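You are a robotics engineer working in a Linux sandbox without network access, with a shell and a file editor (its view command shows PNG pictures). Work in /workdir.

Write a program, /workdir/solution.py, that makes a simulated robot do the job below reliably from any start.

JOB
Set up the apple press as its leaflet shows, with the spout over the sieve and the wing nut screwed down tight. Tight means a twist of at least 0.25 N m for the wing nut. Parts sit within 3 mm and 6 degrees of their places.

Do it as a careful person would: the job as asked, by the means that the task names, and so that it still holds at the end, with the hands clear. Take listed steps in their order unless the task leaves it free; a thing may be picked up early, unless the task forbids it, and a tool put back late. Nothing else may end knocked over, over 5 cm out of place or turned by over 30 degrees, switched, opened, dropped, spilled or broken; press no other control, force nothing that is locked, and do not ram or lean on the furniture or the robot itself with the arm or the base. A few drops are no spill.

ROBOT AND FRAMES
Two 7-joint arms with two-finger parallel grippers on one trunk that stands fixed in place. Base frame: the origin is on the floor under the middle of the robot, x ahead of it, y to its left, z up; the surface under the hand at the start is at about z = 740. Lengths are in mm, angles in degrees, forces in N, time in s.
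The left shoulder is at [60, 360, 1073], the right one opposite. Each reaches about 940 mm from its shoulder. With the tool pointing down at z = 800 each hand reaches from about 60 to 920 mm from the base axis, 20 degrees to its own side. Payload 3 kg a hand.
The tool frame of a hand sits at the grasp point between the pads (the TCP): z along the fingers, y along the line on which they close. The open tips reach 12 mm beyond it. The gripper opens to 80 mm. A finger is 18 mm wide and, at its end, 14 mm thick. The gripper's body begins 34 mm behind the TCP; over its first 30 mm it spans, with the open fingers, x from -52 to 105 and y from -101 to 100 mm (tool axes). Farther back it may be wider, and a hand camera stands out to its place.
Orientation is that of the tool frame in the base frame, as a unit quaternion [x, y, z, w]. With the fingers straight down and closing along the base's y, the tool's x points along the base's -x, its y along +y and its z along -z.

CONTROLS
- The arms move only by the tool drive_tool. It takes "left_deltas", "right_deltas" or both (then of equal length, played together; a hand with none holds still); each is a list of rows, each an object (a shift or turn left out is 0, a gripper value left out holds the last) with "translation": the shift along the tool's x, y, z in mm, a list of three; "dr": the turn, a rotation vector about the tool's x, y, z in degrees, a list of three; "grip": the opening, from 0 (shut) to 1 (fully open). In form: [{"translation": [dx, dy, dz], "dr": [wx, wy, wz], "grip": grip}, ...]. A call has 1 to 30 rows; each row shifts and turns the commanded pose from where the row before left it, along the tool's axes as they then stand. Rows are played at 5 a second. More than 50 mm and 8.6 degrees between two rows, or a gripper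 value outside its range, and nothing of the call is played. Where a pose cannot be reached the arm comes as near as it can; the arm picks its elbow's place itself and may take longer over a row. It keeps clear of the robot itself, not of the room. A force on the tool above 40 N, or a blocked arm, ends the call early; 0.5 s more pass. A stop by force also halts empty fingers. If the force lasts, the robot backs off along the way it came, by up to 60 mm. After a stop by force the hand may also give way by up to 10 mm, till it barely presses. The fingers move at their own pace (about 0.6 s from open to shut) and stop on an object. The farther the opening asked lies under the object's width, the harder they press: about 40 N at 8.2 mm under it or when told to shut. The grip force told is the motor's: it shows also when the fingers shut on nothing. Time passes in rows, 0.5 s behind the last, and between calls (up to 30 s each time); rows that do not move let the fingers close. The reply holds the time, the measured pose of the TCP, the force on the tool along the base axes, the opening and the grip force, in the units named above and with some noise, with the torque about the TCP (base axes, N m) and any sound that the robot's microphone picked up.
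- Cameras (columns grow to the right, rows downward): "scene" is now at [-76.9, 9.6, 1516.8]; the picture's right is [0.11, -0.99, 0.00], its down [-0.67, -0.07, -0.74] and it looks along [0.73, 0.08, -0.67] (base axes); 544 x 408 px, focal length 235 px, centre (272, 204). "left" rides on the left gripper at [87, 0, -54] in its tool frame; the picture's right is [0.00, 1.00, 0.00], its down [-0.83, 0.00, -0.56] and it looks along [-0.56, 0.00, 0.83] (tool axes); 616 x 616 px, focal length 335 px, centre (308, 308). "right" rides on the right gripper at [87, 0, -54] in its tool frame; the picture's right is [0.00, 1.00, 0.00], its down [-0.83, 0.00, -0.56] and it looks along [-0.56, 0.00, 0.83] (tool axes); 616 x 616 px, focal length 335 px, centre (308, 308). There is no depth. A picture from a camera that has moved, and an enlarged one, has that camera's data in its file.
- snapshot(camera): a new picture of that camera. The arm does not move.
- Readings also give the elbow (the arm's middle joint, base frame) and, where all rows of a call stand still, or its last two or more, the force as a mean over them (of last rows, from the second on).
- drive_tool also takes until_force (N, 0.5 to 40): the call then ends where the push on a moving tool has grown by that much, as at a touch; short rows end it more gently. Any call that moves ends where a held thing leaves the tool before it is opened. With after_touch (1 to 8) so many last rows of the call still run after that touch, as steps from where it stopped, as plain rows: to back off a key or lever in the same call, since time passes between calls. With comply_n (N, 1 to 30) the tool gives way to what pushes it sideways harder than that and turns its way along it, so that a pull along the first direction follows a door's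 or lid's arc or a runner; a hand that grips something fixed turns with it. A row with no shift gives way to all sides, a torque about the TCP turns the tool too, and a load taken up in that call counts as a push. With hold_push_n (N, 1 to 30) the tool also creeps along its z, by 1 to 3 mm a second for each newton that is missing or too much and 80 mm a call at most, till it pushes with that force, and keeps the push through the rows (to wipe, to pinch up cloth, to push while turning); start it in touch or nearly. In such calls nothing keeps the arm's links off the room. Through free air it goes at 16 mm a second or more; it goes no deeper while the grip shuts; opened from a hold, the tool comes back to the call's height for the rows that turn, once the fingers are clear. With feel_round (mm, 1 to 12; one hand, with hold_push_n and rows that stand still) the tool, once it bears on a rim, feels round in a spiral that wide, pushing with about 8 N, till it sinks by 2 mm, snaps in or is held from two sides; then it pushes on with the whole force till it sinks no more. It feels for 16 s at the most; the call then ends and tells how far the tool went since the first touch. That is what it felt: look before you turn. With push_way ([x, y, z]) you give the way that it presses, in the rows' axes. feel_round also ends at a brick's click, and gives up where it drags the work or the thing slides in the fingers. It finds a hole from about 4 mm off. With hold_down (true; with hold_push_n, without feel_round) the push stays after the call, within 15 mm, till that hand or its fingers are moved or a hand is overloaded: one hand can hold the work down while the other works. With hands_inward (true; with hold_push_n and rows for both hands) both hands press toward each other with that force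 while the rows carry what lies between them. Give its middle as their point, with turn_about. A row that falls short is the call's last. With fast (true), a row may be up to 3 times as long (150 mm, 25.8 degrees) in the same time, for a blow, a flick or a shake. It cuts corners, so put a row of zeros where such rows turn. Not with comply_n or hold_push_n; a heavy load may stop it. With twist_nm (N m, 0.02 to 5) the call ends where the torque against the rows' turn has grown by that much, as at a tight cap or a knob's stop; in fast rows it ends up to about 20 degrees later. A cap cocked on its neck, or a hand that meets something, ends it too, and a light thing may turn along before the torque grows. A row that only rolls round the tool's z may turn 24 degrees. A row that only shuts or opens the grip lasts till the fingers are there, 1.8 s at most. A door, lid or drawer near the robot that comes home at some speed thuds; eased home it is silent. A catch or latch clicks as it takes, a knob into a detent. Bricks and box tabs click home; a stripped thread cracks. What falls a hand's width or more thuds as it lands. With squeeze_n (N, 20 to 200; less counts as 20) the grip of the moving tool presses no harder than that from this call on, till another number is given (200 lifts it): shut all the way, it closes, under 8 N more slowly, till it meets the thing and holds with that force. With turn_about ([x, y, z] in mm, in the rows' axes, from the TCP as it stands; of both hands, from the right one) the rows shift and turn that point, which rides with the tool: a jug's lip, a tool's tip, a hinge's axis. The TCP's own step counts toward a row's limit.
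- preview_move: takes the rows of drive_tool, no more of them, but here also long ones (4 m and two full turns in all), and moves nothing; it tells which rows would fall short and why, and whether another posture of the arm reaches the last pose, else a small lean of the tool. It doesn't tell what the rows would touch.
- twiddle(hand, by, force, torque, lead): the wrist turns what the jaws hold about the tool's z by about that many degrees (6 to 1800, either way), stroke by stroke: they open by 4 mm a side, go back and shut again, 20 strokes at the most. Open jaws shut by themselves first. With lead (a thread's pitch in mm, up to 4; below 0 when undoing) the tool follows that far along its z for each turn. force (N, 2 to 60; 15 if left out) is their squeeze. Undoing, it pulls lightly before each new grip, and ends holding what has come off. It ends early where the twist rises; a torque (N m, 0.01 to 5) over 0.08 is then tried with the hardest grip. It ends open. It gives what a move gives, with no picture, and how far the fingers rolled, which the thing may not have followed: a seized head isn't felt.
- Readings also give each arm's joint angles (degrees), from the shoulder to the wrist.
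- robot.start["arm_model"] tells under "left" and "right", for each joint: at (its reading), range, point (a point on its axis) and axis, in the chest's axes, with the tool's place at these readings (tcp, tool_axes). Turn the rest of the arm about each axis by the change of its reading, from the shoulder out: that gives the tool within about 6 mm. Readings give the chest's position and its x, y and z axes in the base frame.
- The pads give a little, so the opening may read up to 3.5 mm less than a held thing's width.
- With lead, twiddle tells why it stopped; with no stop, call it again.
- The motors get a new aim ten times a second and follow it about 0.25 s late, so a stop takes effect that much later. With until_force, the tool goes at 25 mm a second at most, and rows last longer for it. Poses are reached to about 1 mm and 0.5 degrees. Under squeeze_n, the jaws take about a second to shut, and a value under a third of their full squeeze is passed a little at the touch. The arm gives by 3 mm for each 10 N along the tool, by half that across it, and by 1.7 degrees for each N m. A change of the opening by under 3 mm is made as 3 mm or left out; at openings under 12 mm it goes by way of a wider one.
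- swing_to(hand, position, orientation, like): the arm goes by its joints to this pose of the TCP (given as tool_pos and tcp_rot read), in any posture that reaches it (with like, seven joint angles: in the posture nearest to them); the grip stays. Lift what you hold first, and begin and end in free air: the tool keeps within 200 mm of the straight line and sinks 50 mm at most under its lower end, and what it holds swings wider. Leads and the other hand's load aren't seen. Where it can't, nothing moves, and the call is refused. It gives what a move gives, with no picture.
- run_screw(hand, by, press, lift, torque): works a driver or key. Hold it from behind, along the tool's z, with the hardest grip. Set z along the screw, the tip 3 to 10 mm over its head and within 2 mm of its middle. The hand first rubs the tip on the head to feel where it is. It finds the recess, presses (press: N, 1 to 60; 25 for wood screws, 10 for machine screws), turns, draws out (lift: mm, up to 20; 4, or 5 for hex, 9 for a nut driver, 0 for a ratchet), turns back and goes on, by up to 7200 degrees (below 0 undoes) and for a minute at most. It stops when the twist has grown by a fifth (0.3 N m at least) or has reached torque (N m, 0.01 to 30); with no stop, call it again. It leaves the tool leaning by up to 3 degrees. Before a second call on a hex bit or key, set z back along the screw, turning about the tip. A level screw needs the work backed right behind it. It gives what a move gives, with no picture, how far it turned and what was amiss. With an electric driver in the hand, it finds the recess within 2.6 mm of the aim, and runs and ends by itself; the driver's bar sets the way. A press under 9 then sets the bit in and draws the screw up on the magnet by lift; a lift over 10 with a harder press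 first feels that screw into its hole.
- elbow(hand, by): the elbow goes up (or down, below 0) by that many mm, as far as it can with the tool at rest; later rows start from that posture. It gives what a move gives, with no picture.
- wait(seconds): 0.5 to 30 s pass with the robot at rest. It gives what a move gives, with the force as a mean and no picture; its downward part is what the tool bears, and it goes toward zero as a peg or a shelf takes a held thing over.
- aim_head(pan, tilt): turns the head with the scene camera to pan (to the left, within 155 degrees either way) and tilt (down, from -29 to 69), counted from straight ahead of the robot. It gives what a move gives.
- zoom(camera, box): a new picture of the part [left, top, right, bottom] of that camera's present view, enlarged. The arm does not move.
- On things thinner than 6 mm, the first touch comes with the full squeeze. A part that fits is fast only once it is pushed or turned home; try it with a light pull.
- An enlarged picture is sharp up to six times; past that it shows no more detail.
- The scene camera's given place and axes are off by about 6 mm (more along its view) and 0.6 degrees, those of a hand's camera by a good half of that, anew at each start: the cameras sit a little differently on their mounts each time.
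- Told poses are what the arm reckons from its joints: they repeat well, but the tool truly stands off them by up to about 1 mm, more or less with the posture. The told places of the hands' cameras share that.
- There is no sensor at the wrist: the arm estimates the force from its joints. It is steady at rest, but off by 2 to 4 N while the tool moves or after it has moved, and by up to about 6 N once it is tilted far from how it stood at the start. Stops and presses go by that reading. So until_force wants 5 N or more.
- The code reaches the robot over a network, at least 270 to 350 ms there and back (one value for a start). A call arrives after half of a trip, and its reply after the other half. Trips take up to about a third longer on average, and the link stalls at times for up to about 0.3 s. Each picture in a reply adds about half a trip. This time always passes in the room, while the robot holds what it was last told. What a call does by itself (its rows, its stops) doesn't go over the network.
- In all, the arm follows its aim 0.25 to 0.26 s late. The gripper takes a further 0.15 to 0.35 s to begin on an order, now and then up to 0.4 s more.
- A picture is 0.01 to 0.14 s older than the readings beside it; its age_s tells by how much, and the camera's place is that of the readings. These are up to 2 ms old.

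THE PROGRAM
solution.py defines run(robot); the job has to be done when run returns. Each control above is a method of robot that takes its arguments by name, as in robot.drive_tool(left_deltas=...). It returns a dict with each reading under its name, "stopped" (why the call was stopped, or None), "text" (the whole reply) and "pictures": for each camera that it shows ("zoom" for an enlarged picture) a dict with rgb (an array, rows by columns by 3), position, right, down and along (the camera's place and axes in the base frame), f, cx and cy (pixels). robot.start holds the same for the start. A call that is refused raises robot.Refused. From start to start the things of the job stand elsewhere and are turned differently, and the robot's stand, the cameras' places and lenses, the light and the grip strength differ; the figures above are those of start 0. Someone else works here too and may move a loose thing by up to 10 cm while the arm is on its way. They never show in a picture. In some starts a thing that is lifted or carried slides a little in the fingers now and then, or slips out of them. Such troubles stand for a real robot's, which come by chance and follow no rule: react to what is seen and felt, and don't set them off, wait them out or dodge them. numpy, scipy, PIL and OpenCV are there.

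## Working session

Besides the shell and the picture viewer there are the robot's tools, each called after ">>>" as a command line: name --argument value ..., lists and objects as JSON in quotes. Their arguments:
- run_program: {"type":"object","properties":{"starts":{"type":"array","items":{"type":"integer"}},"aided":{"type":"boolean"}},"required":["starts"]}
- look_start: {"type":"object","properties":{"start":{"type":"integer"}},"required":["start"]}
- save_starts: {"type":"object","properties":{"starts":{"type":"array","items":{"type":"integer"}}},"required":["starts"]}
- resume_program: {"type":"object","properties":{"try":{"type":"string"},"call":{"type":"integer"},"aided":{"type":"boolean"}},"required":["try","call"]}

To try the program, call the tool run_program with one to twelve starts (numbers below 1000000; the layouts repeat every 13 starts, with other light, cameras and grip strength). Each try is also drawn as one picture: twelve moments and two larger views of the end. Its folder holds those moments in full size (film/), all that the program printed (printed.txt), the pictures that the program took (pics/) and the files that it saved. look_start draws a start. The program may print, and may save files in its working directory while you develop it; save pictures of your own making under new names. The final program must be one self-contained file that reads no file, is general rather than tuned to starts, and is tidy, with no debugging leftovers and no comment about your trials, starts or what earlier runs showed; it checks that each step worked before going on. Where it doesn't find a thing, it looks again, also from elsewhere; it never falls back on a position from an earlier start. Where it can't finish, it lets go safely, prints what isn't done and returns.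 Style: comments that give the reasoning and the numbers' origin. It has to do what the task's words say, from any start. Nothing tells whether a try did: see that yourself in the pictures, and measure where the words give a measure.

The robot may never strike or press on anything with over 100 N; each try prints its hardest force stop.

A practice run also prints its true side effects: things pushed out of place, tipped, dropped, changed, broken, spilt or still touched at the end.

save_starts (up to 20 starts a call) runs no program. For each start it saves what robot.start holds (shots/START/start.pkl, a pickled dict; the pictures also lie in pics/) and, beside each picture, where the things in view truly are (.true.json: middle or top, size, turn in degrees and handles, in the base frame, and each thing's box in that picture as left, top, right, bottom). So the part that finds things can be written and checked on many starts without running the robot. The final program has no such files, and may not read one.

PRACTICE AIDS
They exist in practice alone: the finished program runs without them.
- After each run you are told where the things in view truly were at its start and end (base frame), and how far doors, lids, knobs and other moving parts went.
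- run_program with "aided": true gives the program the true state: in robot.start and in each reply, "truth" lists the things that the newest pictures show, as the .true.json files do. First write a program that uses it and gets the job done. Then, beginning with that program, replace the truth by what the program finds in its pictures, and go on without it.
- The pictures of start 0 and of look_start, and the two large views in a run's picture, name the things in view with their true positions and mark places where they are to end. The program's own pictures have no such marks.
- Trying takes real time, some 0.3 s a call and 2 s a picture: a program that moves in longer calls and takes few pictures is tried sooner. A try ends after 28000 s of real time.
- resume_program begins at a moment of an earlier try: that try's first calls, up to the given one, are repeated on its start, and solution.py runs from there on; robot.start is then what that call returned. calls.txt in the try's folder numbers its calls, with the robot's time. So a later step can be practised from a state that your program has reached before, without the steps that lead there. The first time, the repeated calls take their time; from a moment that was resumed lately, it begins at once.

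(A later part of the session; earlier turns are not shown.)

View /workdir/runs/058_start89/film.png

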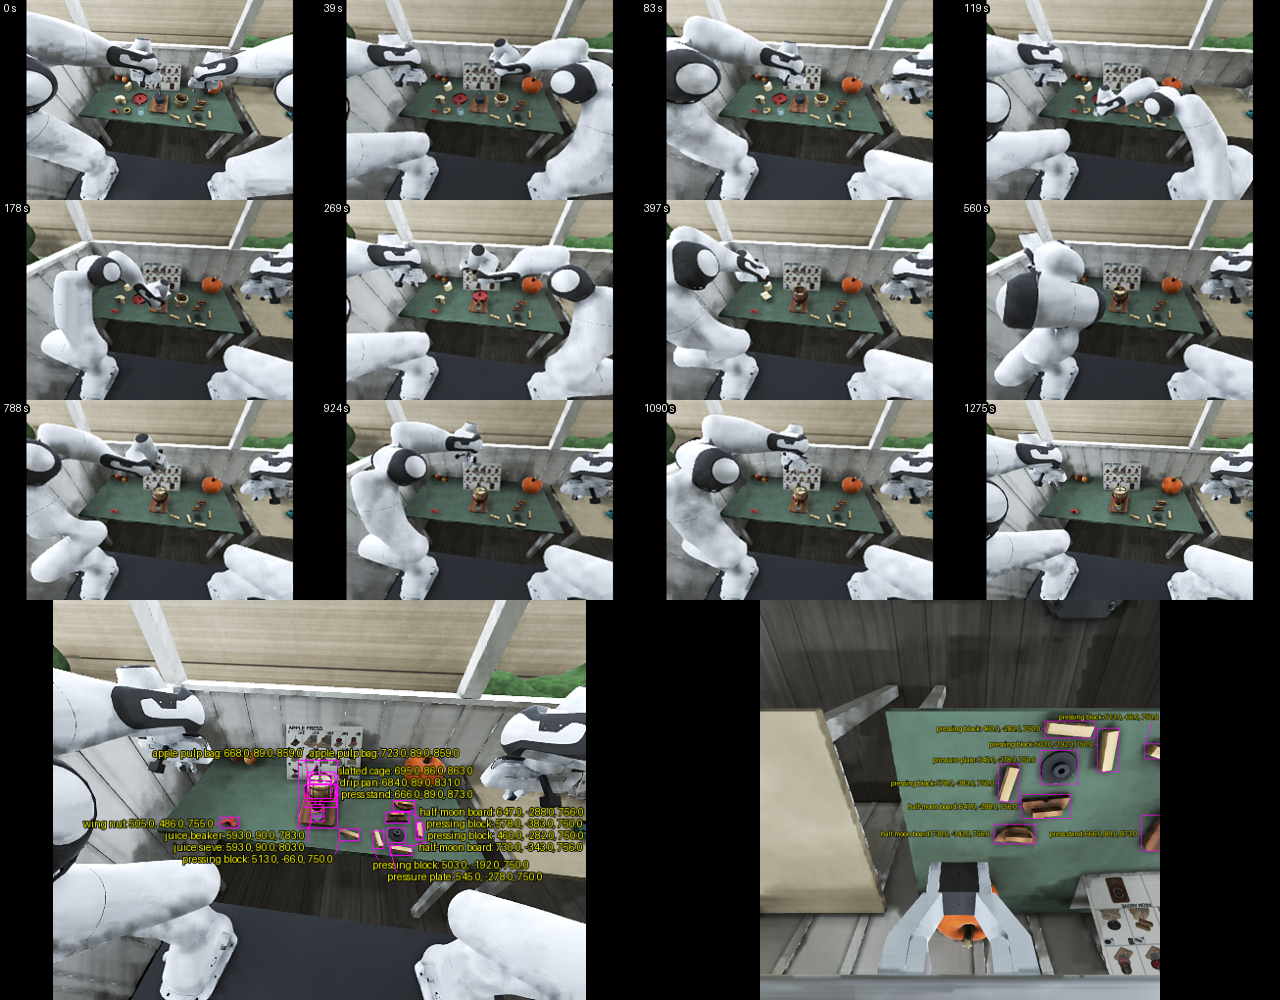

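```bash
cd /workdir && python3 dev/lg.py 058_start89 240 370 1 | cut -c1-170
```

```text
# 058_start89
 240 fit bag share=0.89 d=[-0.06 -0. -0.01 0. 0.02 0. ] at=[610.15 682.78 824.96] yaw=150.6 tilt=50.2
 246 fit bag share=0.95 d=[ 0.03 -0.26 0.01 -0. -0. 1.28] at=[615.91 697.84 740.01] yaw=154.6 tilt=0.0
246 == take pulp bag left g20 cost=1.3 from [615.91 697.84 740.01] yaw 155 to [695.03 88.83 848.33] yaw -90 cpu=80
 248 fit bag share=0.97 d=[ 0.03 0.05 0. -0. -0. 0.04] at=[615.18 698.65 740.01] yaw=154.7 tilt=0.0
 252 fit bag share=0.97 d=[-0.05 -0.01 -0.16 -0.04 0.01 -0.07] at=[615.5 698.54 740.09] yaw=154.7 tilt=0.1
 256 fit bag share=0.97 d=[ 0.02 0.03 -0.07 -0.01 0.02 0.01] at=[ 702.37 89.22 1034.25] yaw=-89.8 tilt=0.4
257 == put [695.03 88.83 823.33] -90.1
 258 fit bag share=0.96 d=[ 0.06 0.01 -0.02 -0.01 0.02 0.01] at=[695.27 88.27 908.96] yaw=-90.4 tilt=0.2
 263 fit bag share=0.90 d=[ 1.33 -1.71 0.28 0.22 0.31 1.11] at=[696.36 87.12 823.61] yaw=-89.0 tilt=0.4
 263 fit bag share=0.89 d=[ 0.36 0.06 0. -0. -0. -0.36] at=[696.75 86.85 823.34] yaw=-89.0 tilt=0.0
 263 fit bag share=0.91 d=[ 0.15 -0.21 0.3 -0.15 -0.12 -0.03] at=[696.91 86.63 823.63] yaw=-89.0 tilt=0.2
 263 fit bag share=0.91 d=[ 0.1 -0.3 0.27 -0.21 -0.08 -0.01] at=[696.46 86.82 823.88] yaw=-89.0 tilt=0.2
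 263 fit bag share=0.81 d=[ 0. -0.44 0.27 -0.33 0. -0.03] at=[696.36 86.68 823.89] yaw=-100.8 tilt=0.3
 263 fit bag share=0.77 d=[ 0.3 -0.3 0.27 -0.17 -0.21 0.12] at=[696.66 86.82 823.88] yaw=-77.2 tilt=0.1
 verdict pulp bag True [1.5 1.6 0.4] 1.1 0.2
263 == true_up
 279 fit cage share=0.83 d=[ 0.17 -0.1 0.01 0. 0. 0.05] at=[695.1 87.9 823.13] yaw=-35.9 tilt=0.0
 283 fit cage share=0.88 d=[-1.32 0.29 -1.19 1.11 0. -1.27] at=[694.1 86.54 822.56] yaw=-34.2 tilt=0.2
287 !! trued {'cage15': '[-0.1 -0.8 -0.2] 0.2 0.28','pulp bag17': '[-1. 0.4 0. ] -0.8 0.35','pulp bag96': '[ 1.7 1.3 -0. ] 1.0 0.71'} checks 3
287 == true_up
 304 fit cage share=0.71 d=[ 0.32 -0.09 0.01 0. -0. 0.03] at=[693.29 88.26 822.91] yaw=-176.2 tilt=0.1
 308 fit cage share=0.18 d=[-0.84 -1.04 -0.18 -0.17 -0. 0.83] at=[692.36 87.44 822.65] yaw=-176.9 tilt=0.5
 308 fit cage share=0.44 d=[-0.62 1.01 -1.28 -0.8 -0.65 0.02] at=[686.36 103.64 818.79] yaw=-176.2 tilt=14.8
310 TROUBLE true_up the fingers did not close on a cage as they should
310 !! trued {'cage15': '[-2. -0.5 -0.4] 3.9 0.71','pulp bag17': '[-0.6 0.6 -0.2] -0.5 0.29','pulp bag96': '[ 0.6 -0.5 -0.2] 2.3 0.38'} checks 2
310 == recover
328 == inspect
 verdict sieve True [0.6 0.4 1.4] 0.0 0.3
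 verdict drip pan True [ 0.6 0.3 -0.1] 0.2 0.3
343 !! verdict cage False [-0.6 -3. 0.1] 0.0 0.2
343 == search cage
352 !! find_at cage (array([694.43,85.96,863.62]),0)
365 !! confirm cage (array([694.63,85.77,863.21]),0,array([0.,0.,1.])) truth ([695.0,86.0,863.0],0)
365 !! verdict cage False [-0.4 -3.1 -0.1] 0.0 0.1
365 !! clutter 8658 0
365 TROUBLE advance no hand can get at a cage
365 == recover
```

```bash
cd /workdir && grep -n "STOP" runs/058_start87/log.txt | cut -c1-330 | grep -v "until_force\|twist" 
```

```text
122:  67 t=157 drive r n=2  p=[482.4, 217.2, 778.9] F=[2.9, -1.7, -0.2] M=[0.3, 0.38, 0.18] o=46.9 g=0.1 q7=-41.2 q=[41.1, 53.4, 15.9] STOP stopped in row 1 (right hand): the force on the tool passed its limit  
732: 385 t=1003 drive r n=29  p=[564.5, -104.5, 931.2] F=[1.1, -1.9, -0.7] M=[0.42, 0.1, -0.09] o=0.0 g=18.5 q7=-0.7 q=[17.5, 27.0, 11.3] STOP stopped in row 9 (right hand): the held thing left the tool; the comma ['sound heard: thud']
```

```bash
cd /workdir && python3 dev/lg.py 058_start89 276 311 3 | cut -c1-220; ls runs/058_start89/pics | sed -n 1,400p | awk -F_ '$1>=275 && $1<=312' | tr '\n' ' '
```

```text
# 058_start89
 276 t=732 wait r n=0 {'seconds': 0.5} p=[427.6,-488.4,1108.9] F=[0.3,0.2,0.4] M=[0.01,-0.01,0.12] o=0.0 g=34.0 q7=-21.3 q=[-25.0,-29.7,5.1]
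 278 t=738 l n=13 p=[740.8,49.9,1119.1] F=[0.0,0.2,-0.7] M=[-0.06,-0.08,0.07] o=21.6 g=0.1 q7=-75.2 q=[13.8,41.1,36.0]
 err [ 0.7 -0.2 0. -0.1 -0. -0.1]
 279 fit cage share=0.83 d=[ 0.17 -0.1 0.01 0. 0. 0.05] at=[695.1 87.9 823.13] yaw=-35.9 tilt=0.0
 280 t=747 l n=6 u p=[739.9,50.7,914.8] F=[-0.3,-0.5,0.0] M=[-0.03,-0.09,0.15] o=21.6 g=0.1 q7=-59.3 q=[12.9,52.6,32.9]
 err [-0.4 0.6 -0.4 -0.1 0. 0.3]
 281 t=748 l n=1 u p=[740.7,50.1,911.9] F=[0.1,0.3,-0.3] M=[-0.1,-0.02,0.1] o=21.6 g=0.2 q7=-59.6 q=[13.2,53.0,32.6]
 err [ 0.4 0. 0.7 0.4 -0. -0.2]
 282 t=750 l n=1 p=[741.0,50.3,911.8] F=[0.5,0.8,0.0] M=[-0.15,-0.09,0.02] o=7.1 g=44.0 q7=-59.5 q=[13.1,52.9,32.6]
 283 fit cage share=0.88 d=[-1.32 0.29 -1.19 1.11 0. -1.27] at=[694.1 86.54 822.56] yaw=-34.2 tilt=0.2
 284 t=752 l n=5 p=[739.9,53.9,911.9] F=[2.5,-2.3,-0.6] M=[-0.06,-0.16,0.08] o=7.1 g=43.9 q7=-59.1 q=[12.6,52.3,32.6]
 err [ 0.1 -1.5 0.5 -0. -0.1 0.2]
 285 t=754 l n=4 p=[740.4,53.8,911.7] F=[-1.2,0.4,1.6] M=[-0.06,-0.09,0.13] o=7.1 g=44.0 q7=-59.5 q=[12.8,52.5,32.5]
 err [-1.3 1. 0.3 0.2 0. 0.2]
 286 t=755 l n=2 p=[741.0,54.0,911.0] F=[-0.1,0.2,-0.6] M=[-0.13,-0.05,0.07] o=22.3 g=0.0 q7=-59.5 q=[12.8,52.7,32.5]
 287 t=764 l n=6 u p=[741.0,54.7,1119.7] F=[0.4,0.3,-1.5] M=[-0.14,-0.01,0.05] o=22.3 g=0.2 q7=-75.4 q=[13.2,40.6,36.2]
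 err [0. 0.7 0. 0. 0. 0. ]
287 !! trued {'cage15': '[-0.1 -0.8 -0.2] 0.2 0.28','pulp bag17': '[-1. 0.4 0. ] -0.8 0.35','pulp bag96': '[ 1.7 1.3 -0. ] 1.0 0.71'} checks 3
287 == true_up
 288 t=767 l n=11 p=[692.5,182.6,1123.1] F=[-1.0,0.0,0.6] M=[-0.07,-0.06,0.09] o=22.3 g=0.1 q7=-58.4 q=[-21.1,27.0,49.5]
 err [ 0.6 0.2 -1. -0.3 0.1 -0.2]
 289 t=769 wait r n=0 {'seconds': 0.5} p=[427.7,-488.7,1109.1] F=[-0.2,1.6,-0.8] M=[0.01,-0.04,0.04] o=0.0 g=34.6 q7=-21.3 q=[-25.0,-29.7,5.0]
 291 t=772 l n=12 p=[608.7,125.2,1124.2] F=[-1.1,0.2,-1.0] M=[0.02,-0.11,0.08] o=22.3 g=0.1 q7=6.6 q=[-15.9,14.2,43.8]
 err [-0.2 -0.4 0.1 -0. -0.1 -0. ]
 292 t=774 wait r n=0 {'seconds': 0.5} p=[427.8,-488.6,1109.0] F=[-0.4,0.5,-1.7] M=[0.16,-0.03,0.11] o=0.0 g=34.0 q7=-21.3 q=[-24.9,-29.7,5.0]
 294 t=778 l n=12 p=[625.2,27.2,1123.7] F=[-0.4,0.6,0.8] M=[0.0,0.04,0.09] o=22.3 g=0.0 q7=77.7 q=[-1.5,23.3,37.8]
 err [-0.1 0.7 -0.4 0. 0.1 0. ]
 295 t=779 wait r n=0 {'seconds': 0.5} p=[427.8,-488.6,1109.0] F=[0.3,0.4,-1.1] M=[0.07,0.07,0.12] o=0.0 g=34.2 q7=-21.3 q=[-24.9,-29.7,5.0]
 297 t=786 l n=30 p=[654.1,98.7,1136.2] F=[-1.6,-1.0,-0.5] M=[0.03,-0.07,0.04] o=22.3 g=0.0 q7=-128.0 q=[-49.1,12.8,78.5]
 298 t=788 l n=5 p=[657.0,105.2,1136.9] F=[-1.8,-0.3,0.6] M=[0.06,-0.18,0.1] o=22.3 g=0.0 q7=-151.5 q=[-60.4,22.8,88.5]
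 err [ 0.2 0. -0.2 0.2 -0. 0.1]
 299 t=789 elbow l n=0 {'hand': 'left','by': 23.31135865815918} p=[656.5,105.4,1137.4] F=[-1.8,0.4,0.1] M=[-0.03,-0.16,0.01] o=22.3 g=0.1 q7=-165.4 q=[-59.4,10.5,84.1]
 300 t=791 wait r n=0 {'seconds': 0.5} p=[427.7,-488.7,1109.0] F=[1.6,-0.2,-0.8] M=[0.17,0.13,0.01] o=0.0 g=34.2 q7=-21.3 q=[-24.9,-29.7,5.0]
 302 t=797 l n=18 p=[634.7,80.6,1118.8] F=[1.1,0.8,-0.2] M=[-0.2,-0.04,0.26] o=22.3 g=0.1 q7=-45.3 q=[15.6,43.8,40.9]
 err [ 0.1 0.3 -0.4 -0.1 -0.1 -0.2]
 303 t=798 elbow l n=0 {'hand': 'left','by': 15.597992517004968} p=[634.8,81.1,1118.8] F=[0.9,0.3,-1.0] M=[-0.08,0.04,0.13] o=22.3 g=0.1 q7=-48.4 q=[24.2,39.9,24.0]
 304 fit cage share=0.71 d=[ 0.32 -0.09 0.01 0. -0. 0.03] at=[693.29 88.26 822.91] yaw=-176.2 tilt=0.1
 305 t=808 l n=6 u p=[635.1,79.7,914.7] F=[0.7,0.0,0.8] M=[-0.19,0.03,0.14] o=22.3 g=0.1 q7=-34.6 q=[22.1,48.6,22.0]
 err [ 0.1 -0.5 -0.3 0.1 -0.1 0.2]
 306 t=809 l n=1 u p=[635.2,79.7,911.6] F=[1.1,0.2,1.2] M=[-0.26,0.1,0.16] o=22.3 g=0.0 q7=-34.4 q=[22.1,48.8,21.9]
 err [ 0.2 -0.5 0.6 0.1 -0.1 0.2]
 307 t=810 l n=1 p=[635.4,80.4,911.3] F=[2.9,2.3,2.1] M=[-0.28,0.03,0.29] o=7.1 g=44.4 q7=-34.4 q=[22.0,48.7,21.9]
 308 fit cage share=0.18 d=[-0.84 -1.04 -0.18 -0.17 -0. 0.83] at=[692.36 87.44 822.65] yaw=-176.9 tilt=0.5
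 308 fit cage share=0.44 d=[-0.62 1.01 -1.28 -0.8 -0.65 0.02] at=[686.36 103.64 818.79] yaw=-176.2 tilt=14.8
 309 t=813 l n=2 p=[634.8,79.7,911.1] F=[1.0,0.9,1.2] M=[-0.29,0.09,0.14] o=22.3 g=0.1 q7=-34.8 q=[22.1,48.9,21.9]
 310 t=822 l n=6 u p=[634.9,80.5,1119.0] F=[0.8,1.1,-1.6] M=[-0.08,0.12,0.1] o=22.3 g=0.1 q7=-49.0 q=[25.1,40.1,22.6]
 err [ 0.1 0.8 -0.3 -0. 0.1 0.1]
310 TROUBLE true_up the fingers did not close on a cage as they should
310 !! trued {'cage15': '[-2. -0.5 -0.4] 3.9 0.71','pulp bag17': '[-0.6 0.6 -0.2] -0.5 0.29','pulp bag96': '[ 0.6 -0.5 -0.2] 2.3 0.38'} checks 2
310 == recover
 311 t=826 l n=15 p=[648.4,419.5,1096.0] F=[0.4,-1.4,0.8] M=[0.12,-0.04,0.23] o=22.3 g=0.1 q7=-3.5 q=[-12.0,19.8,8.2]
 err [ 0.8 -0.5 0.4 -0.1 -0.1 -0.1]
275_left.json 275_left.png 279_left.json 279_left.png 282_left.json 282_left.png 288_left.json 288_left.png 291_left.json 291_left.png 295_left.json 295_left.png 299_left.json 299_left.png 301_left.json 301_left.png 307_left.json 307_left.png 310_zoom.json 310_zoom.png 
```

```bash
cd /workdir && python3 dev/lg.py 058_start87 60 72 3 | cut -c1-260; cat src/f_plan.py | sed -n 1,150p
```

```text
# 058_start87
 60 fit beaker share=0.89 d=[-0.2 -0.11 0.05 0.09 0.02 -0. ] at=[522.27 70.4 758.16] yaw=128.9 tilt=0.1
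 60 fit beaker share=0.89 d=[-0.16 -0.2 -0. 0. 0. -0. ] at=[522.3 70.31 758.11] yaw=128.9 tilt=0.0
 60 fit beaker share=0.88 d=[-0.04 0.08 0.05 0.08 0.01 -0. ] at=[522.27 70.39 758.16] yaw=128.9 tilt=0.1
 verdict beaker True [-0.2 -0.2 0. ] -0.0 0.1
60 == take sieve right g2 cost=0.1 from [481.62 217.16 740. ] yaw -75 to [522.6 70.55 789.69] yaw -141 cpu=13
 61 t=142 l n=16 p=[429.8,490.4,1109.6] F=[0.1,-0.3,-1.1] M=[0.01,-0.08,0.1] o=66.2 g=0.1 q7=-18.3 q=[-17.5,-29.1,-1.8]
 err [-0.2 0.4 -0.4 -0.2 0. 0.3]
 62 t=148 r n=22 p=[482.0,217.1,861.1] F=[1.6,-1.4,0.3] M=[0.2,0.13,0.0] o=68.0 g=0.1 q7=-42.3 q=[39.7,45.0,17.9]
 err [ 0.4 -0.1 -0.4 -0.1 -0.1 -0.2]
 63 fit sieve share=0.87 d=[-0.05 0.12 -0. 0. -0. 0. ] at=[481.57 217.27 740. ] yaw=-75.0 tilt=0.0
 64 t=152 r n=3 u p=[482.2,217.1,778.8] F=[0.4,-2.8,6.1] M=[0.23,-0.12,0.02] o=67.8 g=0.1 q7=-41.4 q=[41.1,53.4,15.9]
 err [ 0.6 -0.2 3.3 -0. -0.4 0.2]
 65 t=154 r n=1 u p=[481.8,217.5,778.7] F=[2.3,-1.1,0.1] M=[0.28,0.27,0.14] o=68.0 g=0.0 q7=-41.0 q=[41.2,53.4,15.8] STOP1 the force on the tool 
 66 t=156 r n=1 p=[482.2,216.9,778.3] F=[0.8,-0.6,0.4] M=[0.16,0.17,0.13] o=0.0 g=18.2 q7=-41.5 q=[41.0,53.6,16.0]
 67 t=157 r n=2 p=[482.4,217.2,778.9] F=[2.9,-1.7,-0.2] M=[0.3,0.38,0.18] o=46.9 g=0.1 q7=-41.2 q=[41.1,53.4,15.9] STOP1 the force on the tool 
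 68 t=162 r n=3 u p=[482.8,217.0,869.0] F=[1.3,-2.4,-2.2] M=[0.38,0.13,0.06] o=46.3 g=0.2 q7=-42.3 q=[39.4,44.3,18.3]
 err [ 0.4 -0.2 0.1 0. -0. -0. ]
68 TROUBLE take the fingers did not close on a sieve as they should
68 == recover
68 == search sieve
 69 t=167 r n=22 p=[431.3,-490.1,1109.9] F=[1.2,-1.0,0.6] M=[0.2,0.12,0.08] o=46.3 g=0.1 q7=-14.9 q=[-7.5,-29.4,-10.5]
 err [ 1.3 -0.1 -0.1 0.2 0. 0.3]
 70 t=171 l n=14 p=[471.2,310.7,1034.3] F=[-1.0,-1.3,-1.4] M=[0.05,-0.3,0.23] o=66.2 g=0.0 q7=-71.6 q=[6.0,-19.7,2.8]
 err [-0.1 0.5 0.2 -0.2 0.1 0.2]
 72 t=175 l n=12 p=[393.2,247.6,1033.6] F=[0.2,-1.0,-1.5] M=[0.1,-0.13,-0.08] o=66.2 g=0.0 q7=-7.2 q=[2.6,-30.0,15.6]
 err [ 0.2 0.4 -0.5 0.2 -0.2 -0.3]
# ======================================================================================
# Grasps, the leaflet's steps, and the choice of hand, grasp and route.
# ======================================================================================
# `pose` is the tool's in the part's frame, `gap` the air beside each open finger.  The hand comes straight down,
# but for the last `back`, which it goes along its fingers.
Grasp = namedtuple("Grasp", "pose width gap cost back", defaults=[0.0])


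def backed(T, back, lift=0.0):
    return raised(T @ shift(z=-back), lift)


def pinch(x, y, tips, angle, lean, width, cost=0.0, gap=5.0, floor=3.0):
    """A grasp from above with the pads' middle over (x, y) and the fingertips at the height `tips`, but their
    corners not under `floor`.  The camera is toward `angle`, and the hand leans away from it."""
    T = turn((angle - 180) * EZ) @ turn(lean * EY) @ DOWN
    tips = max(tips, floor + 8.75 * abs(T[2, 0]))  # a finger is 17.5 wide and reaches 12 beyond the TCP
    T[:3, 3] = x - 3 * T[0, 2], y - 3 * T[1, 2], tips - 12 * T[2, 2]
    return Grasp(T, width, gap, cost + (lean / 60) ** 2)


def opening_for(grasp):
    return min(grasp.width + 2 * grasp.gap, FULL_OPENING)


def grasps_of(kind):
    """The ways to hold a part.  Beside the spindle only some leave room for the gripper's body (202 long, 38 thick):
    the planner finds out which.  Costly ones hold less well and serve to bring a part within reach."""
    leans, both = (-40, -30, -15, 0, 15, 25, 35, 45), (0, 180)
    if kind is BEAKER:
        return [pinch(0, 0, 35, 0, lean, 56) for lean in leans]
    if kind is SIEVE:  # by the collar, above the beaker's rim
        return [pinch(0, 0, 19.5, 0, lean, 58) for lean in leans]
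    if kind is PLATE:
        return [pinch(0, 0, 0, 0, lean, 30, floor=9) for lean in leans]
    if kind is CAGE:  # by the wall; the body has to lean past the spindle and still clear the rim
        return [pinch(58.8, side * -2, 69, side * 90, lean, 8, gap=7) for side in (1, -1) for lean in (42, 48)]
    if kind is PAN:  # by the rim between the lugs; by the spout, its weight may turn it between the pads
        return [pinch(*arc(75.3, at, at, 1)[0], 0, at + side, lean, 3.3, gap=6, floor=6)
                for at in (70, 90, 110, 160, 180, 200, 250, 270, 290) for side in (90, -90) for lean in (0, 25, 40, 47)]
    if kind is BAG:  # from the flat side to the round one, or else by a tip, with one finger in the notch
        return ([pinch(x, 25.7, 0, angle, lean, 48, 0.01 * abs(x), floor=58)
                 for x in (-27, -23, 23, 27) for angle in both for lean in leans] +
                [pinch(x, y, 54, side * 90, side * lean, 41.5, 3.0, gap=3.9)
                 for x in (-31.7, 31.7) for side in (1, -1) for lean, y in ((15, -5), (28, -5.5), (42, -6))])
    if kind is BOARD:  # by the batten, across or end to end
        return ([pinch(x, 29.25, 0, angle, lean, 16, 0.01 * abs(x), floor=16.5)
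                 for x in (-24, 0, 24) for angle in both for lean in leans] +
                [pinch(0, 29.25, 0, angle, lean, 68, 0.2, floor=16.5) for angle in (90, -90) for lean in leans])
    if kind is BLOCK:
        return [pinch(x, 0, 0, 0, lean, 20, 0.01 * abs(x), gap=4.5) for x in (-32, -26, 0, 26, 32) for lean in leans]
    # The nut lies on its side.  A wing is taken from its sloping lower edge to the corner opposite (19.4 degrees
    # off the axis), which leaves the hole free.
    lying = [pinch(side * 30.7, 7.15, 6.5, angle + side * 19.4, lean, 27) for side in (1, -1) for angle in both for lean in leans]
    return [grasp._replace(pose=inv(NUT.rest) @ grasp.pose) for grasp in lying]


def spare_grasps_of(kind):
    """Grasps from all sides, for a part that has fallen over."""
    def all_round(point, axis, width, gap=4.0):
        closing = pose_of([np.roll(axis, -1), axis, np.roll(axis, 1)], point)
        return [Grasp(closing @ turn(angle * EY) @ turn(roll * EZ) @ shift(z=-3), width, gap, 1.0, 45.0)
                for angle in range(0, 360, 15) for roll in ((0, 180) if kind.period else (0,))]

    lines = {
        BEAKER.name: [((0, 0, z), EY, 56) for z in (15, 25, 35)],
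        SIEVE.name: [((0, 0, 22), EY, 58), ((0, 0, 3), EY, 47)],
        PAN.name: [((89, 0, z), EY, 24) for z in (7, 15)] + [((x, y, 14), axis, 3.3, 6.0) for x, y, axis in
                                                             ((0, 75.3, EY), (0, -75.3, EY), (-75.3, 0, EX))],
        CAGE.name: [((58.8, 0, z), EX, 8) for z in (6, 74)],
        BAG.name: [((x, 25.7, z), EY, 48) for x in (-25, 25) for z in (14, 36, 58)] +
                  [((0, y, 36), EZ, 72) for y in (22, 38)],
        BOARD.name: [((x, 25, 7), EY, 48) for x in (-25, 25)] + [((x, y, 7), EZ, 14) for x, y in ((-44, 10), (0, 48), (44, 10))] +
                    [((x, 29.25, 25), EY, 16) for x in (-24, 24)] + [((0, y, 25.7), EX, 68) for y in (21, 37.5)],
        BLOCK.name: [((x, 0, 10), axis, 20) for x in (0, 32) for axis in (EY, EZ)],
        PLATE.name: [((0, 0, 2.5), EY, 76, 2.0), ((0, 0, 14), EY, 30), ((28, 0, 3), EZ, 6)],
        NUT.name: [((0, 0, z), EY, 30) for z in (12, 22)] + [((x, 0, 27), EY, 7.2) for x in (-31, 31)] + 
                  [((0, 0, -2), EX, 30), ((0, 0, 15), EZ, 30)],
    }
    return [grasp for line in lines[kind.name] for grasp in all_round(*line)]


def presses_at(tops, pose):
    """The shut fingers just over these points, to shove a part at this pose where no grasp fits."""
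    leans = [(0, 0), *itertools.product((20, 32, 44), (0, -30, 30)), *itertools.product((20, 32), (-60, 60)), (20, 90), (20, -90)]
    presses = []
    for top, angle, (lean, roll) in itertools.product(tops, range(0, 360, 15), leans):
        T = turn(angle * EZ) @ turn(lean * EY) @ DOWN @ turn(roll * EZ)
        lowest = np.r_[-np.sign(T[2, :2].round(6)) * (8.75, 14), 12]  # the fingertips' face, edge or corner that touches
        T[:3, 3] = top + 2 * EZ - apply(T, lowest)
        presses.append(Grasp(inv(pose) @ T, 0, 0, (lean / 60) ** 2 + abs(roll) / 60))
    return presses


# The leaflet's steps, part by part.  `place` is in the stand's frame; the heights add up from the parts' sizes.  `entry`
# is how far above its place a part is still clear of what it has to go into, `over` of everything.  A bag ends 8 below
# the cage's rim, where no finger fits, and so slides the last `drop` by itself.  The nut slips 9 onto the spindle
# before its thread takes.
Step = namedtuple("Step", "kind place entry over drop")
STEPS = (
    Step(BEAKER, shift(RING_X, 0, 18), 11, 70, 0),
    Step(SIEVE, shift(RING_X, 0, 49.7), 23, 55, 0),
    Step(PAN, flat_pose(0, 0, 80, 180), 192, 215, 0),
    Step(CAGE, shift(z=83.3), 25, 212, 0),
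    *(Step(BAG, flat_pose(0, 0, 83.3, yaw), 86, 212, 25) for yaw in (90, -90)),
    *(Step(BOARD, flat_pose(0, 0, 155.2, yaw), 20, 140, 0) for yaw in (90, -90)),
    *(Step(BLOCK, shift(0, y, 187.2), 8, 108, 0) for y in (23, -23)),
    *(Step(BLOCK, flat_pose(x, 0, 207.2, 90), 8, 88, 0) for x in (23, -23)),
    Step(PLATE, shift(z=227.2), 44, 68, 0),
    Step(NUT, shift(z=257), 15, 39, 0),
)
LOOK_HEIGHT = 90.0  # from so far above its grasp, the hand's camera has a whole part in view
HOVER = 45.0  # from so far above the table, a carried part is lowered by touch
BACK_OFF = 50.0  # a hand that points sideways leaves a part backward, by so much


class Thing:
    def __init__(self, kind, pose=None):
        self.kind, self.pose = kind, pose

    @property
    def points(self):
        return apply(self.pose, self.kind.shape.skin)

    @property
    def middle(self):
        return apply(self.pose, self.kind.shape.middle)

    @property
    def fallen(self):
        return slant(self.kind, self.pose) > FALLEN


def over_table(T, boxes):
    """How high each of these boxes, in the frame T, is above the table."""
    return (boxes * T[2, :3]).min(1).sum(1) + T[2, 3] - TABLE_Z


class Room:
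    """What is in the way, as points, and the cells of the table top."""

    def __init__(self, points, top=None):
        self.points, self.tree, self.top = points, cKDTree(points), top

    @cached_property
    def edge_map(self):
        return CELL * (ndimage.distance_transform_edt(np.pad(self.top, 1))[1:-1, 1:-1] - ndimage.distance_transform_edt(~self.top))

    def inside_edge(self, points):
        """How far inside the table's edge the points are."""
```

```bash
cd /workdir && python3 dev/lg.py 058_start87 68 135 1 | cut -c1-200 | grep -v "^ *[0-9]* fit sieve" ; cat src/e_arm.py
```

```text
# 058_start87
68 TROUBLE take the fingers did not close on a sieve as they should
68 == recover
68 == search sieve
78 !! find_at sieve (array([544.08,239.52,753.55]),0)
91 !! confirm sieve (array([543.54,239.7 ,753.6 ]),0,array([ 0.,-0.,1.])) truth ([543.0,240.0,753.0],0)
91 !! verdict sieve False [ 2.8 170.5 -49.7] 0.2 0.0
 108 fit bag share=0.95 d=[ 0.29 0.55 0.23 0.22 -0.28 0.31] at=[652.87 524.02 740.23] yaw=147.7 tilt=0.4
108 == inspect
 verdict beaker True [-0.3 -0.4 0.3] 0.0 0.1
122 !! clutter 9225 0
122 == take sieve right g1 cost=0.1 from [543.54 239.7 740.1 ] yaw -105 to [522.6 70.55 789.69] yaw -141 cpu=23
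133 == put [522.6 70.55 789.69] -141.2
# ======================================================================================
# The arms.
# ======================================================================================
DOWN = pose_of([-EX, EY, -EZ])  # the tool with its fingers straight down, closing along y
CAMERA = pose_of([EY, (-0.8269, 0, -0.5624), (-0.5624, 0, 0.8269)], (86.6, 0, -53.5))  # as told, in the tool's frame
FULL_OPENING = 80.0
ARM_MARGIN = 10.0  # of air around the balls that stand for the arm, which are on the generous side


def hand_boxes(opening):
    """The gripper as boxes (low and high corner) in the tool's frame: the task's figures, refined by pictures."""
    boxes = [((-19, -101, -50), (19, 101, -34)), ((-25, -101, -75), (25, 101, -50)),  # the body, wider farther back
             ((-31, -101, -108), (31, 101, -75)), ((-53, -17, -87), (-18, 17, -46)),  # and the box on its side
             ((74, -14, -86), (110, 14, -49)), ((18, -7, -86), (74, 7, -56))]  # the camera and its stalk
    for sign in (1, -1):  # each finger: its end, and the root that slants outward
        for half_width, inner, outer, z0, z1 in ((8.75, 0, 14, -6, 12), (10.5, 1, 20, -20, -6), (10.5, 1, 26, -34, -20)):
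            y0, y1 = sorted((sign * (opening / 2 + inner), sign * (opening / 2 + outer)))
            boxes.append(((-half_width, y0, z0), (half_width, y1, z1)))
    return np.array(boxes, float)


def hand_view(picture, tool, mount, opening):
    """The view of a hand camera.  Its own fingers and the body's lower end hide a part of it."""
    return View(picture, tool @ mount, hand_boxes(opening)[[0, 6, 7, 8, 9, 10, 11]] + [[-1.2], [1.2]], mount)


class Chain:
    """An arm's joints, for many postures at once."""

    def __init__(self, model, chest):
        self.told = np.array(model["at"], float)
        self.low, self.high = np.array(model["range"], float).T
        self.points = apply(chest, model["point"])
        self.axes = unit(np.array(model["axis"]) @ chest[:3, :3].T)
        self.tool = chest @ pose_of(model["tool_axes"], model["tcp"])

    def forward(self, q):
        """Each joint's point and axis, and the tool's pose."""
        angles = np.radians(q - self.told)[:, :, None, None]
        T, points, axes = np.tile(SAME, (len(q), 1, 1)), [], []
        for k, (point, axis) in enumerate(zip(self.points, self.axes)):
            points.append(T[:, :3, :3] @ point + T[:, :3, 3])
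            axes.append(T[:, :3, :3] @ axis)
            K = np.array([[0, -axis[2], axis[1]], [axis[2], 0, -axis[0]], [-axis[1], axis[0], 0]])
            joint = np.tile(SAME, (len(q), 1, 1))
            joint[:, :3, :3] += np.sin(angles[:, k]) * K + (1 - np.cos(angles[:, k])) * (K @ K)
            joint[:, :3, 3] = point - joint[:, :3, :3] @ point
            T = T @ joint
        return np.stack(points, 1), np.stack(axes, 1), T @ self.tool

    def solve(self, poses, q, rounds):
        """Damped least squares from the postures q on, with a weak pull toward the elbow standing up.
        The last joint is left unbounded.  Returns the postures and how far (mm) each still falls short."""
        lever = 250.0  # mm that weigh as much as a radian
        for _ in range(rounds + 1):
            points, axes, tool = self.forward(q)
            error = np.c_[(poses - tool)[:, :3, 3] / lever, np.radians(rotvec_of(poses @ inv(tool)))]
            J = np.concatenate([np.cross(axes, tool[:, None, :3, 3] - points) / lever, axes], 2)
            pull = -np.radians(q) * (0, 0, 0.1, 0, 0.05, 0, 0)
            rest = error - np.einsum("nji,nj->ni", J, pull)
            step = pull + (J @ np.linalg.solve(J.transpose(0, 2, 1) @ J + 1e-3 * np.eye(6), rest[..., None]))[..., 0]
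            q = q + np.degrees(step * np.minimum(1, 0.4 / np.maximum(np.abs(step).max(1, keepdims=True), 1e-9)))
            q[:, :6] = np.clip(q[:, :6], self.low[:6] + 3, self.high[:6] - 3)
        return q, norm(error) * lever

    def postures(self, poses):
        """The posture that the robot will about take at each pose, and how strained it is (inf: out of reach)."""
        def heading_of(v):
            return np.degrees(np.arctan2(v[..., 1], v[..., 0]))

        # The search starts from the told posture, swung toward the pose and rolled like it.
        q = np.tile(self.told, (len(poses), 1))
        swing = heading_of(poses[:, :3, 3] - self.points[0]) - heading_of(self.tool[:3, 3] - self.points[0])
        q[:, 0] += swing * np.sign(self.axes[0, 2])
        quaternion = Rotation.from_matrix((poses @ inv(self.tool))[:, :3, :3]).as_quat()
        q[:, 6] += (2 * np.degrees(np.arctan2(quaternion[:, 2], quaternion[:, 3])) - swing) * np.sign(self.axes[6, 2])
        q, short = self.solve(poses, q, 22)
        middle = (self.low[6] + self.high[6]) / 2
        q[:, 6] = wrap(q[:, 6] - middle) + middle
        room = np.minimum(q - self.low, self.high - q)
        room[:, 3] = np.minimum(room[:, 3], q[:, 3] - 27)  # at 27 degrees the elbow is straight
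        strain = (np.maximum(0, 1 - room / 40) ** 2).sum(1) * 2 + (q[:, 4] / 120) ** 2 + ((q[:, 6] - middle) / 400) ** 2
        return q, np.where((short < 1.5) & (room.min(1) > 6) & (room[:, 6] > 12), strain, np.inf)


class Trouble(Exception):
    """Something is not as planned: look again and plan anew."""


class Link:
    """The robot, with its latest readings."""

    def __init__(self, robot):
        self.robot = robot
        self.readings = dict(robot.start)

    def call(self, control, **arguments):
        try:
            reply = getattr(self.robot, control)(**arguments)
        except self.robot.Refused as refusal:
            raise Trouble(f"the robot refused {control}: {refusal}") from refusal
        self.readings.update(reply)
        return reply


class Arm:
    def __init__(self, link, side):
        self.link, self.side = link, side
        self.sign = 1 if side == "left" else -1
        start = link.robot.start
        self.chain = Chain(start["arm_model"][side], pose_of(start["chest axes"], start["chest position"]))
        self.shoulder = self.chain.points[0]
        self.home = shift(430, self.sign * 490, 1110) @ DOWN  # above all things, and out of the other arm's way
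        self.margin = ARM_MARGIN
        self.mount, self.offset = CAMERA, np.zeros(3)  # the camera on the hand; its told place against the tool's
        self.stand = None  # the stand's pose as this arm reckons it
        self.held = self.grasp = self.grip = None  # the thing in the hand, how it was taken, its pose in the tool's frame

    def reading(self, name):
        return np.array(self.link.readings[f"{self.side}_{name}"], float)

    @property
    def pose(self):
        return pose_of(Rotation.from_quat(self.reading("tcp_rot")).as_matrix().T, self.reading("tool_pos"))

    @property
    def opening(self):
        return float(self.reading("opening"))

    @property
    def holding(self):
        """Whether the thing is still between the fingers.  The pads give by up to 3.5 mm."""
        return self.opening > max(self.grasp.width - 6, 0.8)

    @property
    def free_roll(self):
        """How far the last joint lets the hand turn clockwise and back, with 14 degrees to spare."""
        q7 = self.reading("joint angles")[6]
        room = self.chain.high[6] - q7 - 14, q7 - self.chain.low[6] - 14
        return room if self.chain.axes[6] @ self.chain.tool[:3, 2] > 0 else room[::-1]

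    def spheres(self, q):
        """The arm from the gripper's neck to the elbow as balls: their middles for each posture, and their radii.
        The forearm's bar and the wrist's lobe stand out toward the robot's middle."""
        points, axes, tool = self.chain.forward(q)
        neck = [(0, 0, -150), (0, 0, -200), (0, 0, -245), (55, 0, -125), (-55, 0, -125)]
        wrist, back, inward = points[:, 4], self.sign * axes[:, 4], -self.sign * axes[:, 5]
        forearm = [(0, 0), (0, 75), (60, 85), (120, 80), (170, 10), (240, 0), (310, 0)]
        middles = [tool[:, :3, :3] @ p + tool[:, :3, 3] for p in neck]
        middles += [wrist + a * back + b * inward for a, b in forearm] + [points[:, 3]]
        return np.stack(middles, 1), np.array([48, 48, 48, 28, 28, 60, 58, 42, 42, 62, 62, 62, 78])

    def drive(self, poses, speed=45.0, spin=8.0, opening=None, rest=0, **options):
        """Goes through the poses, by at most speed mm and spin degrees a row, then stands still for rest rows.
        Returns why the robot stopped early, or None."""
        rows, last = [], self.pose
        for goal in poses:
            start, step = last, difference(goal, last)
            count = int(max(1, np.ceil(norm(step[:3]) / speed), np.ceil(norm(step[3:]) / spin)))
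            for k in range(1, count + 1):
                here = nudged(start, step * k / count)
                delta, last = inv(last) @ here, here
                rows.append({"translation": delta[:3, 3].tolist(), "dr": rotvec_of(delta).tolist()})
        return self.play(rows, opening, rest, **options)

    @property
    def drift(self):
        """Wide turns of the hand let the shoulder drift from the posture that the plans reckon with: by so many degrees."""
        return np.abs(self.reading("joint angles") - self.planned_posture())[:3].max()

    def planned_posture(self):
        return self.chain.postures(self.pose[None])[0][0]

    def raise_elbow(self):
        sunk = self.chain.forward(self.planned_posture()[None])[0][0, 3, 2] - self.reading("elbow")[2]
        if sunk > 15:
            self.link.call("elbow", hand=self.side, by=float(sunk))

    def regain_posture(self):
        """The hand may stray by 200 mm meanwhile, so this is done at home alone."""
        try:
            self.link.call("swing_to", hand=self.side, position=self.reading("tool_pos").tolist(),
                           orientation=self.reading("tcp_rot").tolist(), like=self.planned_posture().tolist())
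        except Trouble:
            self.raise_elbow()

    def roll(self, angle, spin=24.0, **options):
        """Turns the hand about its own z: clockwise, seen from above."""
        count = int(abs(angle) / spin) + 1
        return self.play([{"dr": [0.0, 0.0, angle / count]} for _ in range(count)], **options)

    def play(self, rows, opening=None, rest=0, **options):
        rows = rows + [{"translation": [0.0, 0.0, 0.0]} for _ in range(rest)]
        if opening is not None:
            rows[0]["grip"] = float(np.clip(opening / FULL_OPENING, 0, 1))
        for first in range(0, len(rows), 30):  # a call takes 30 rows
            stopped = self.link.call("drive_tool", **{f"{self.side}_deltas": rows[first:first + 30]}, **options)["stopped"]
            if self.held and not self.holding:
                raise Trouble(f"a {self.held.kind.name} slipped out of the fingers")
            if stopped:
                return stopped
        return None
```

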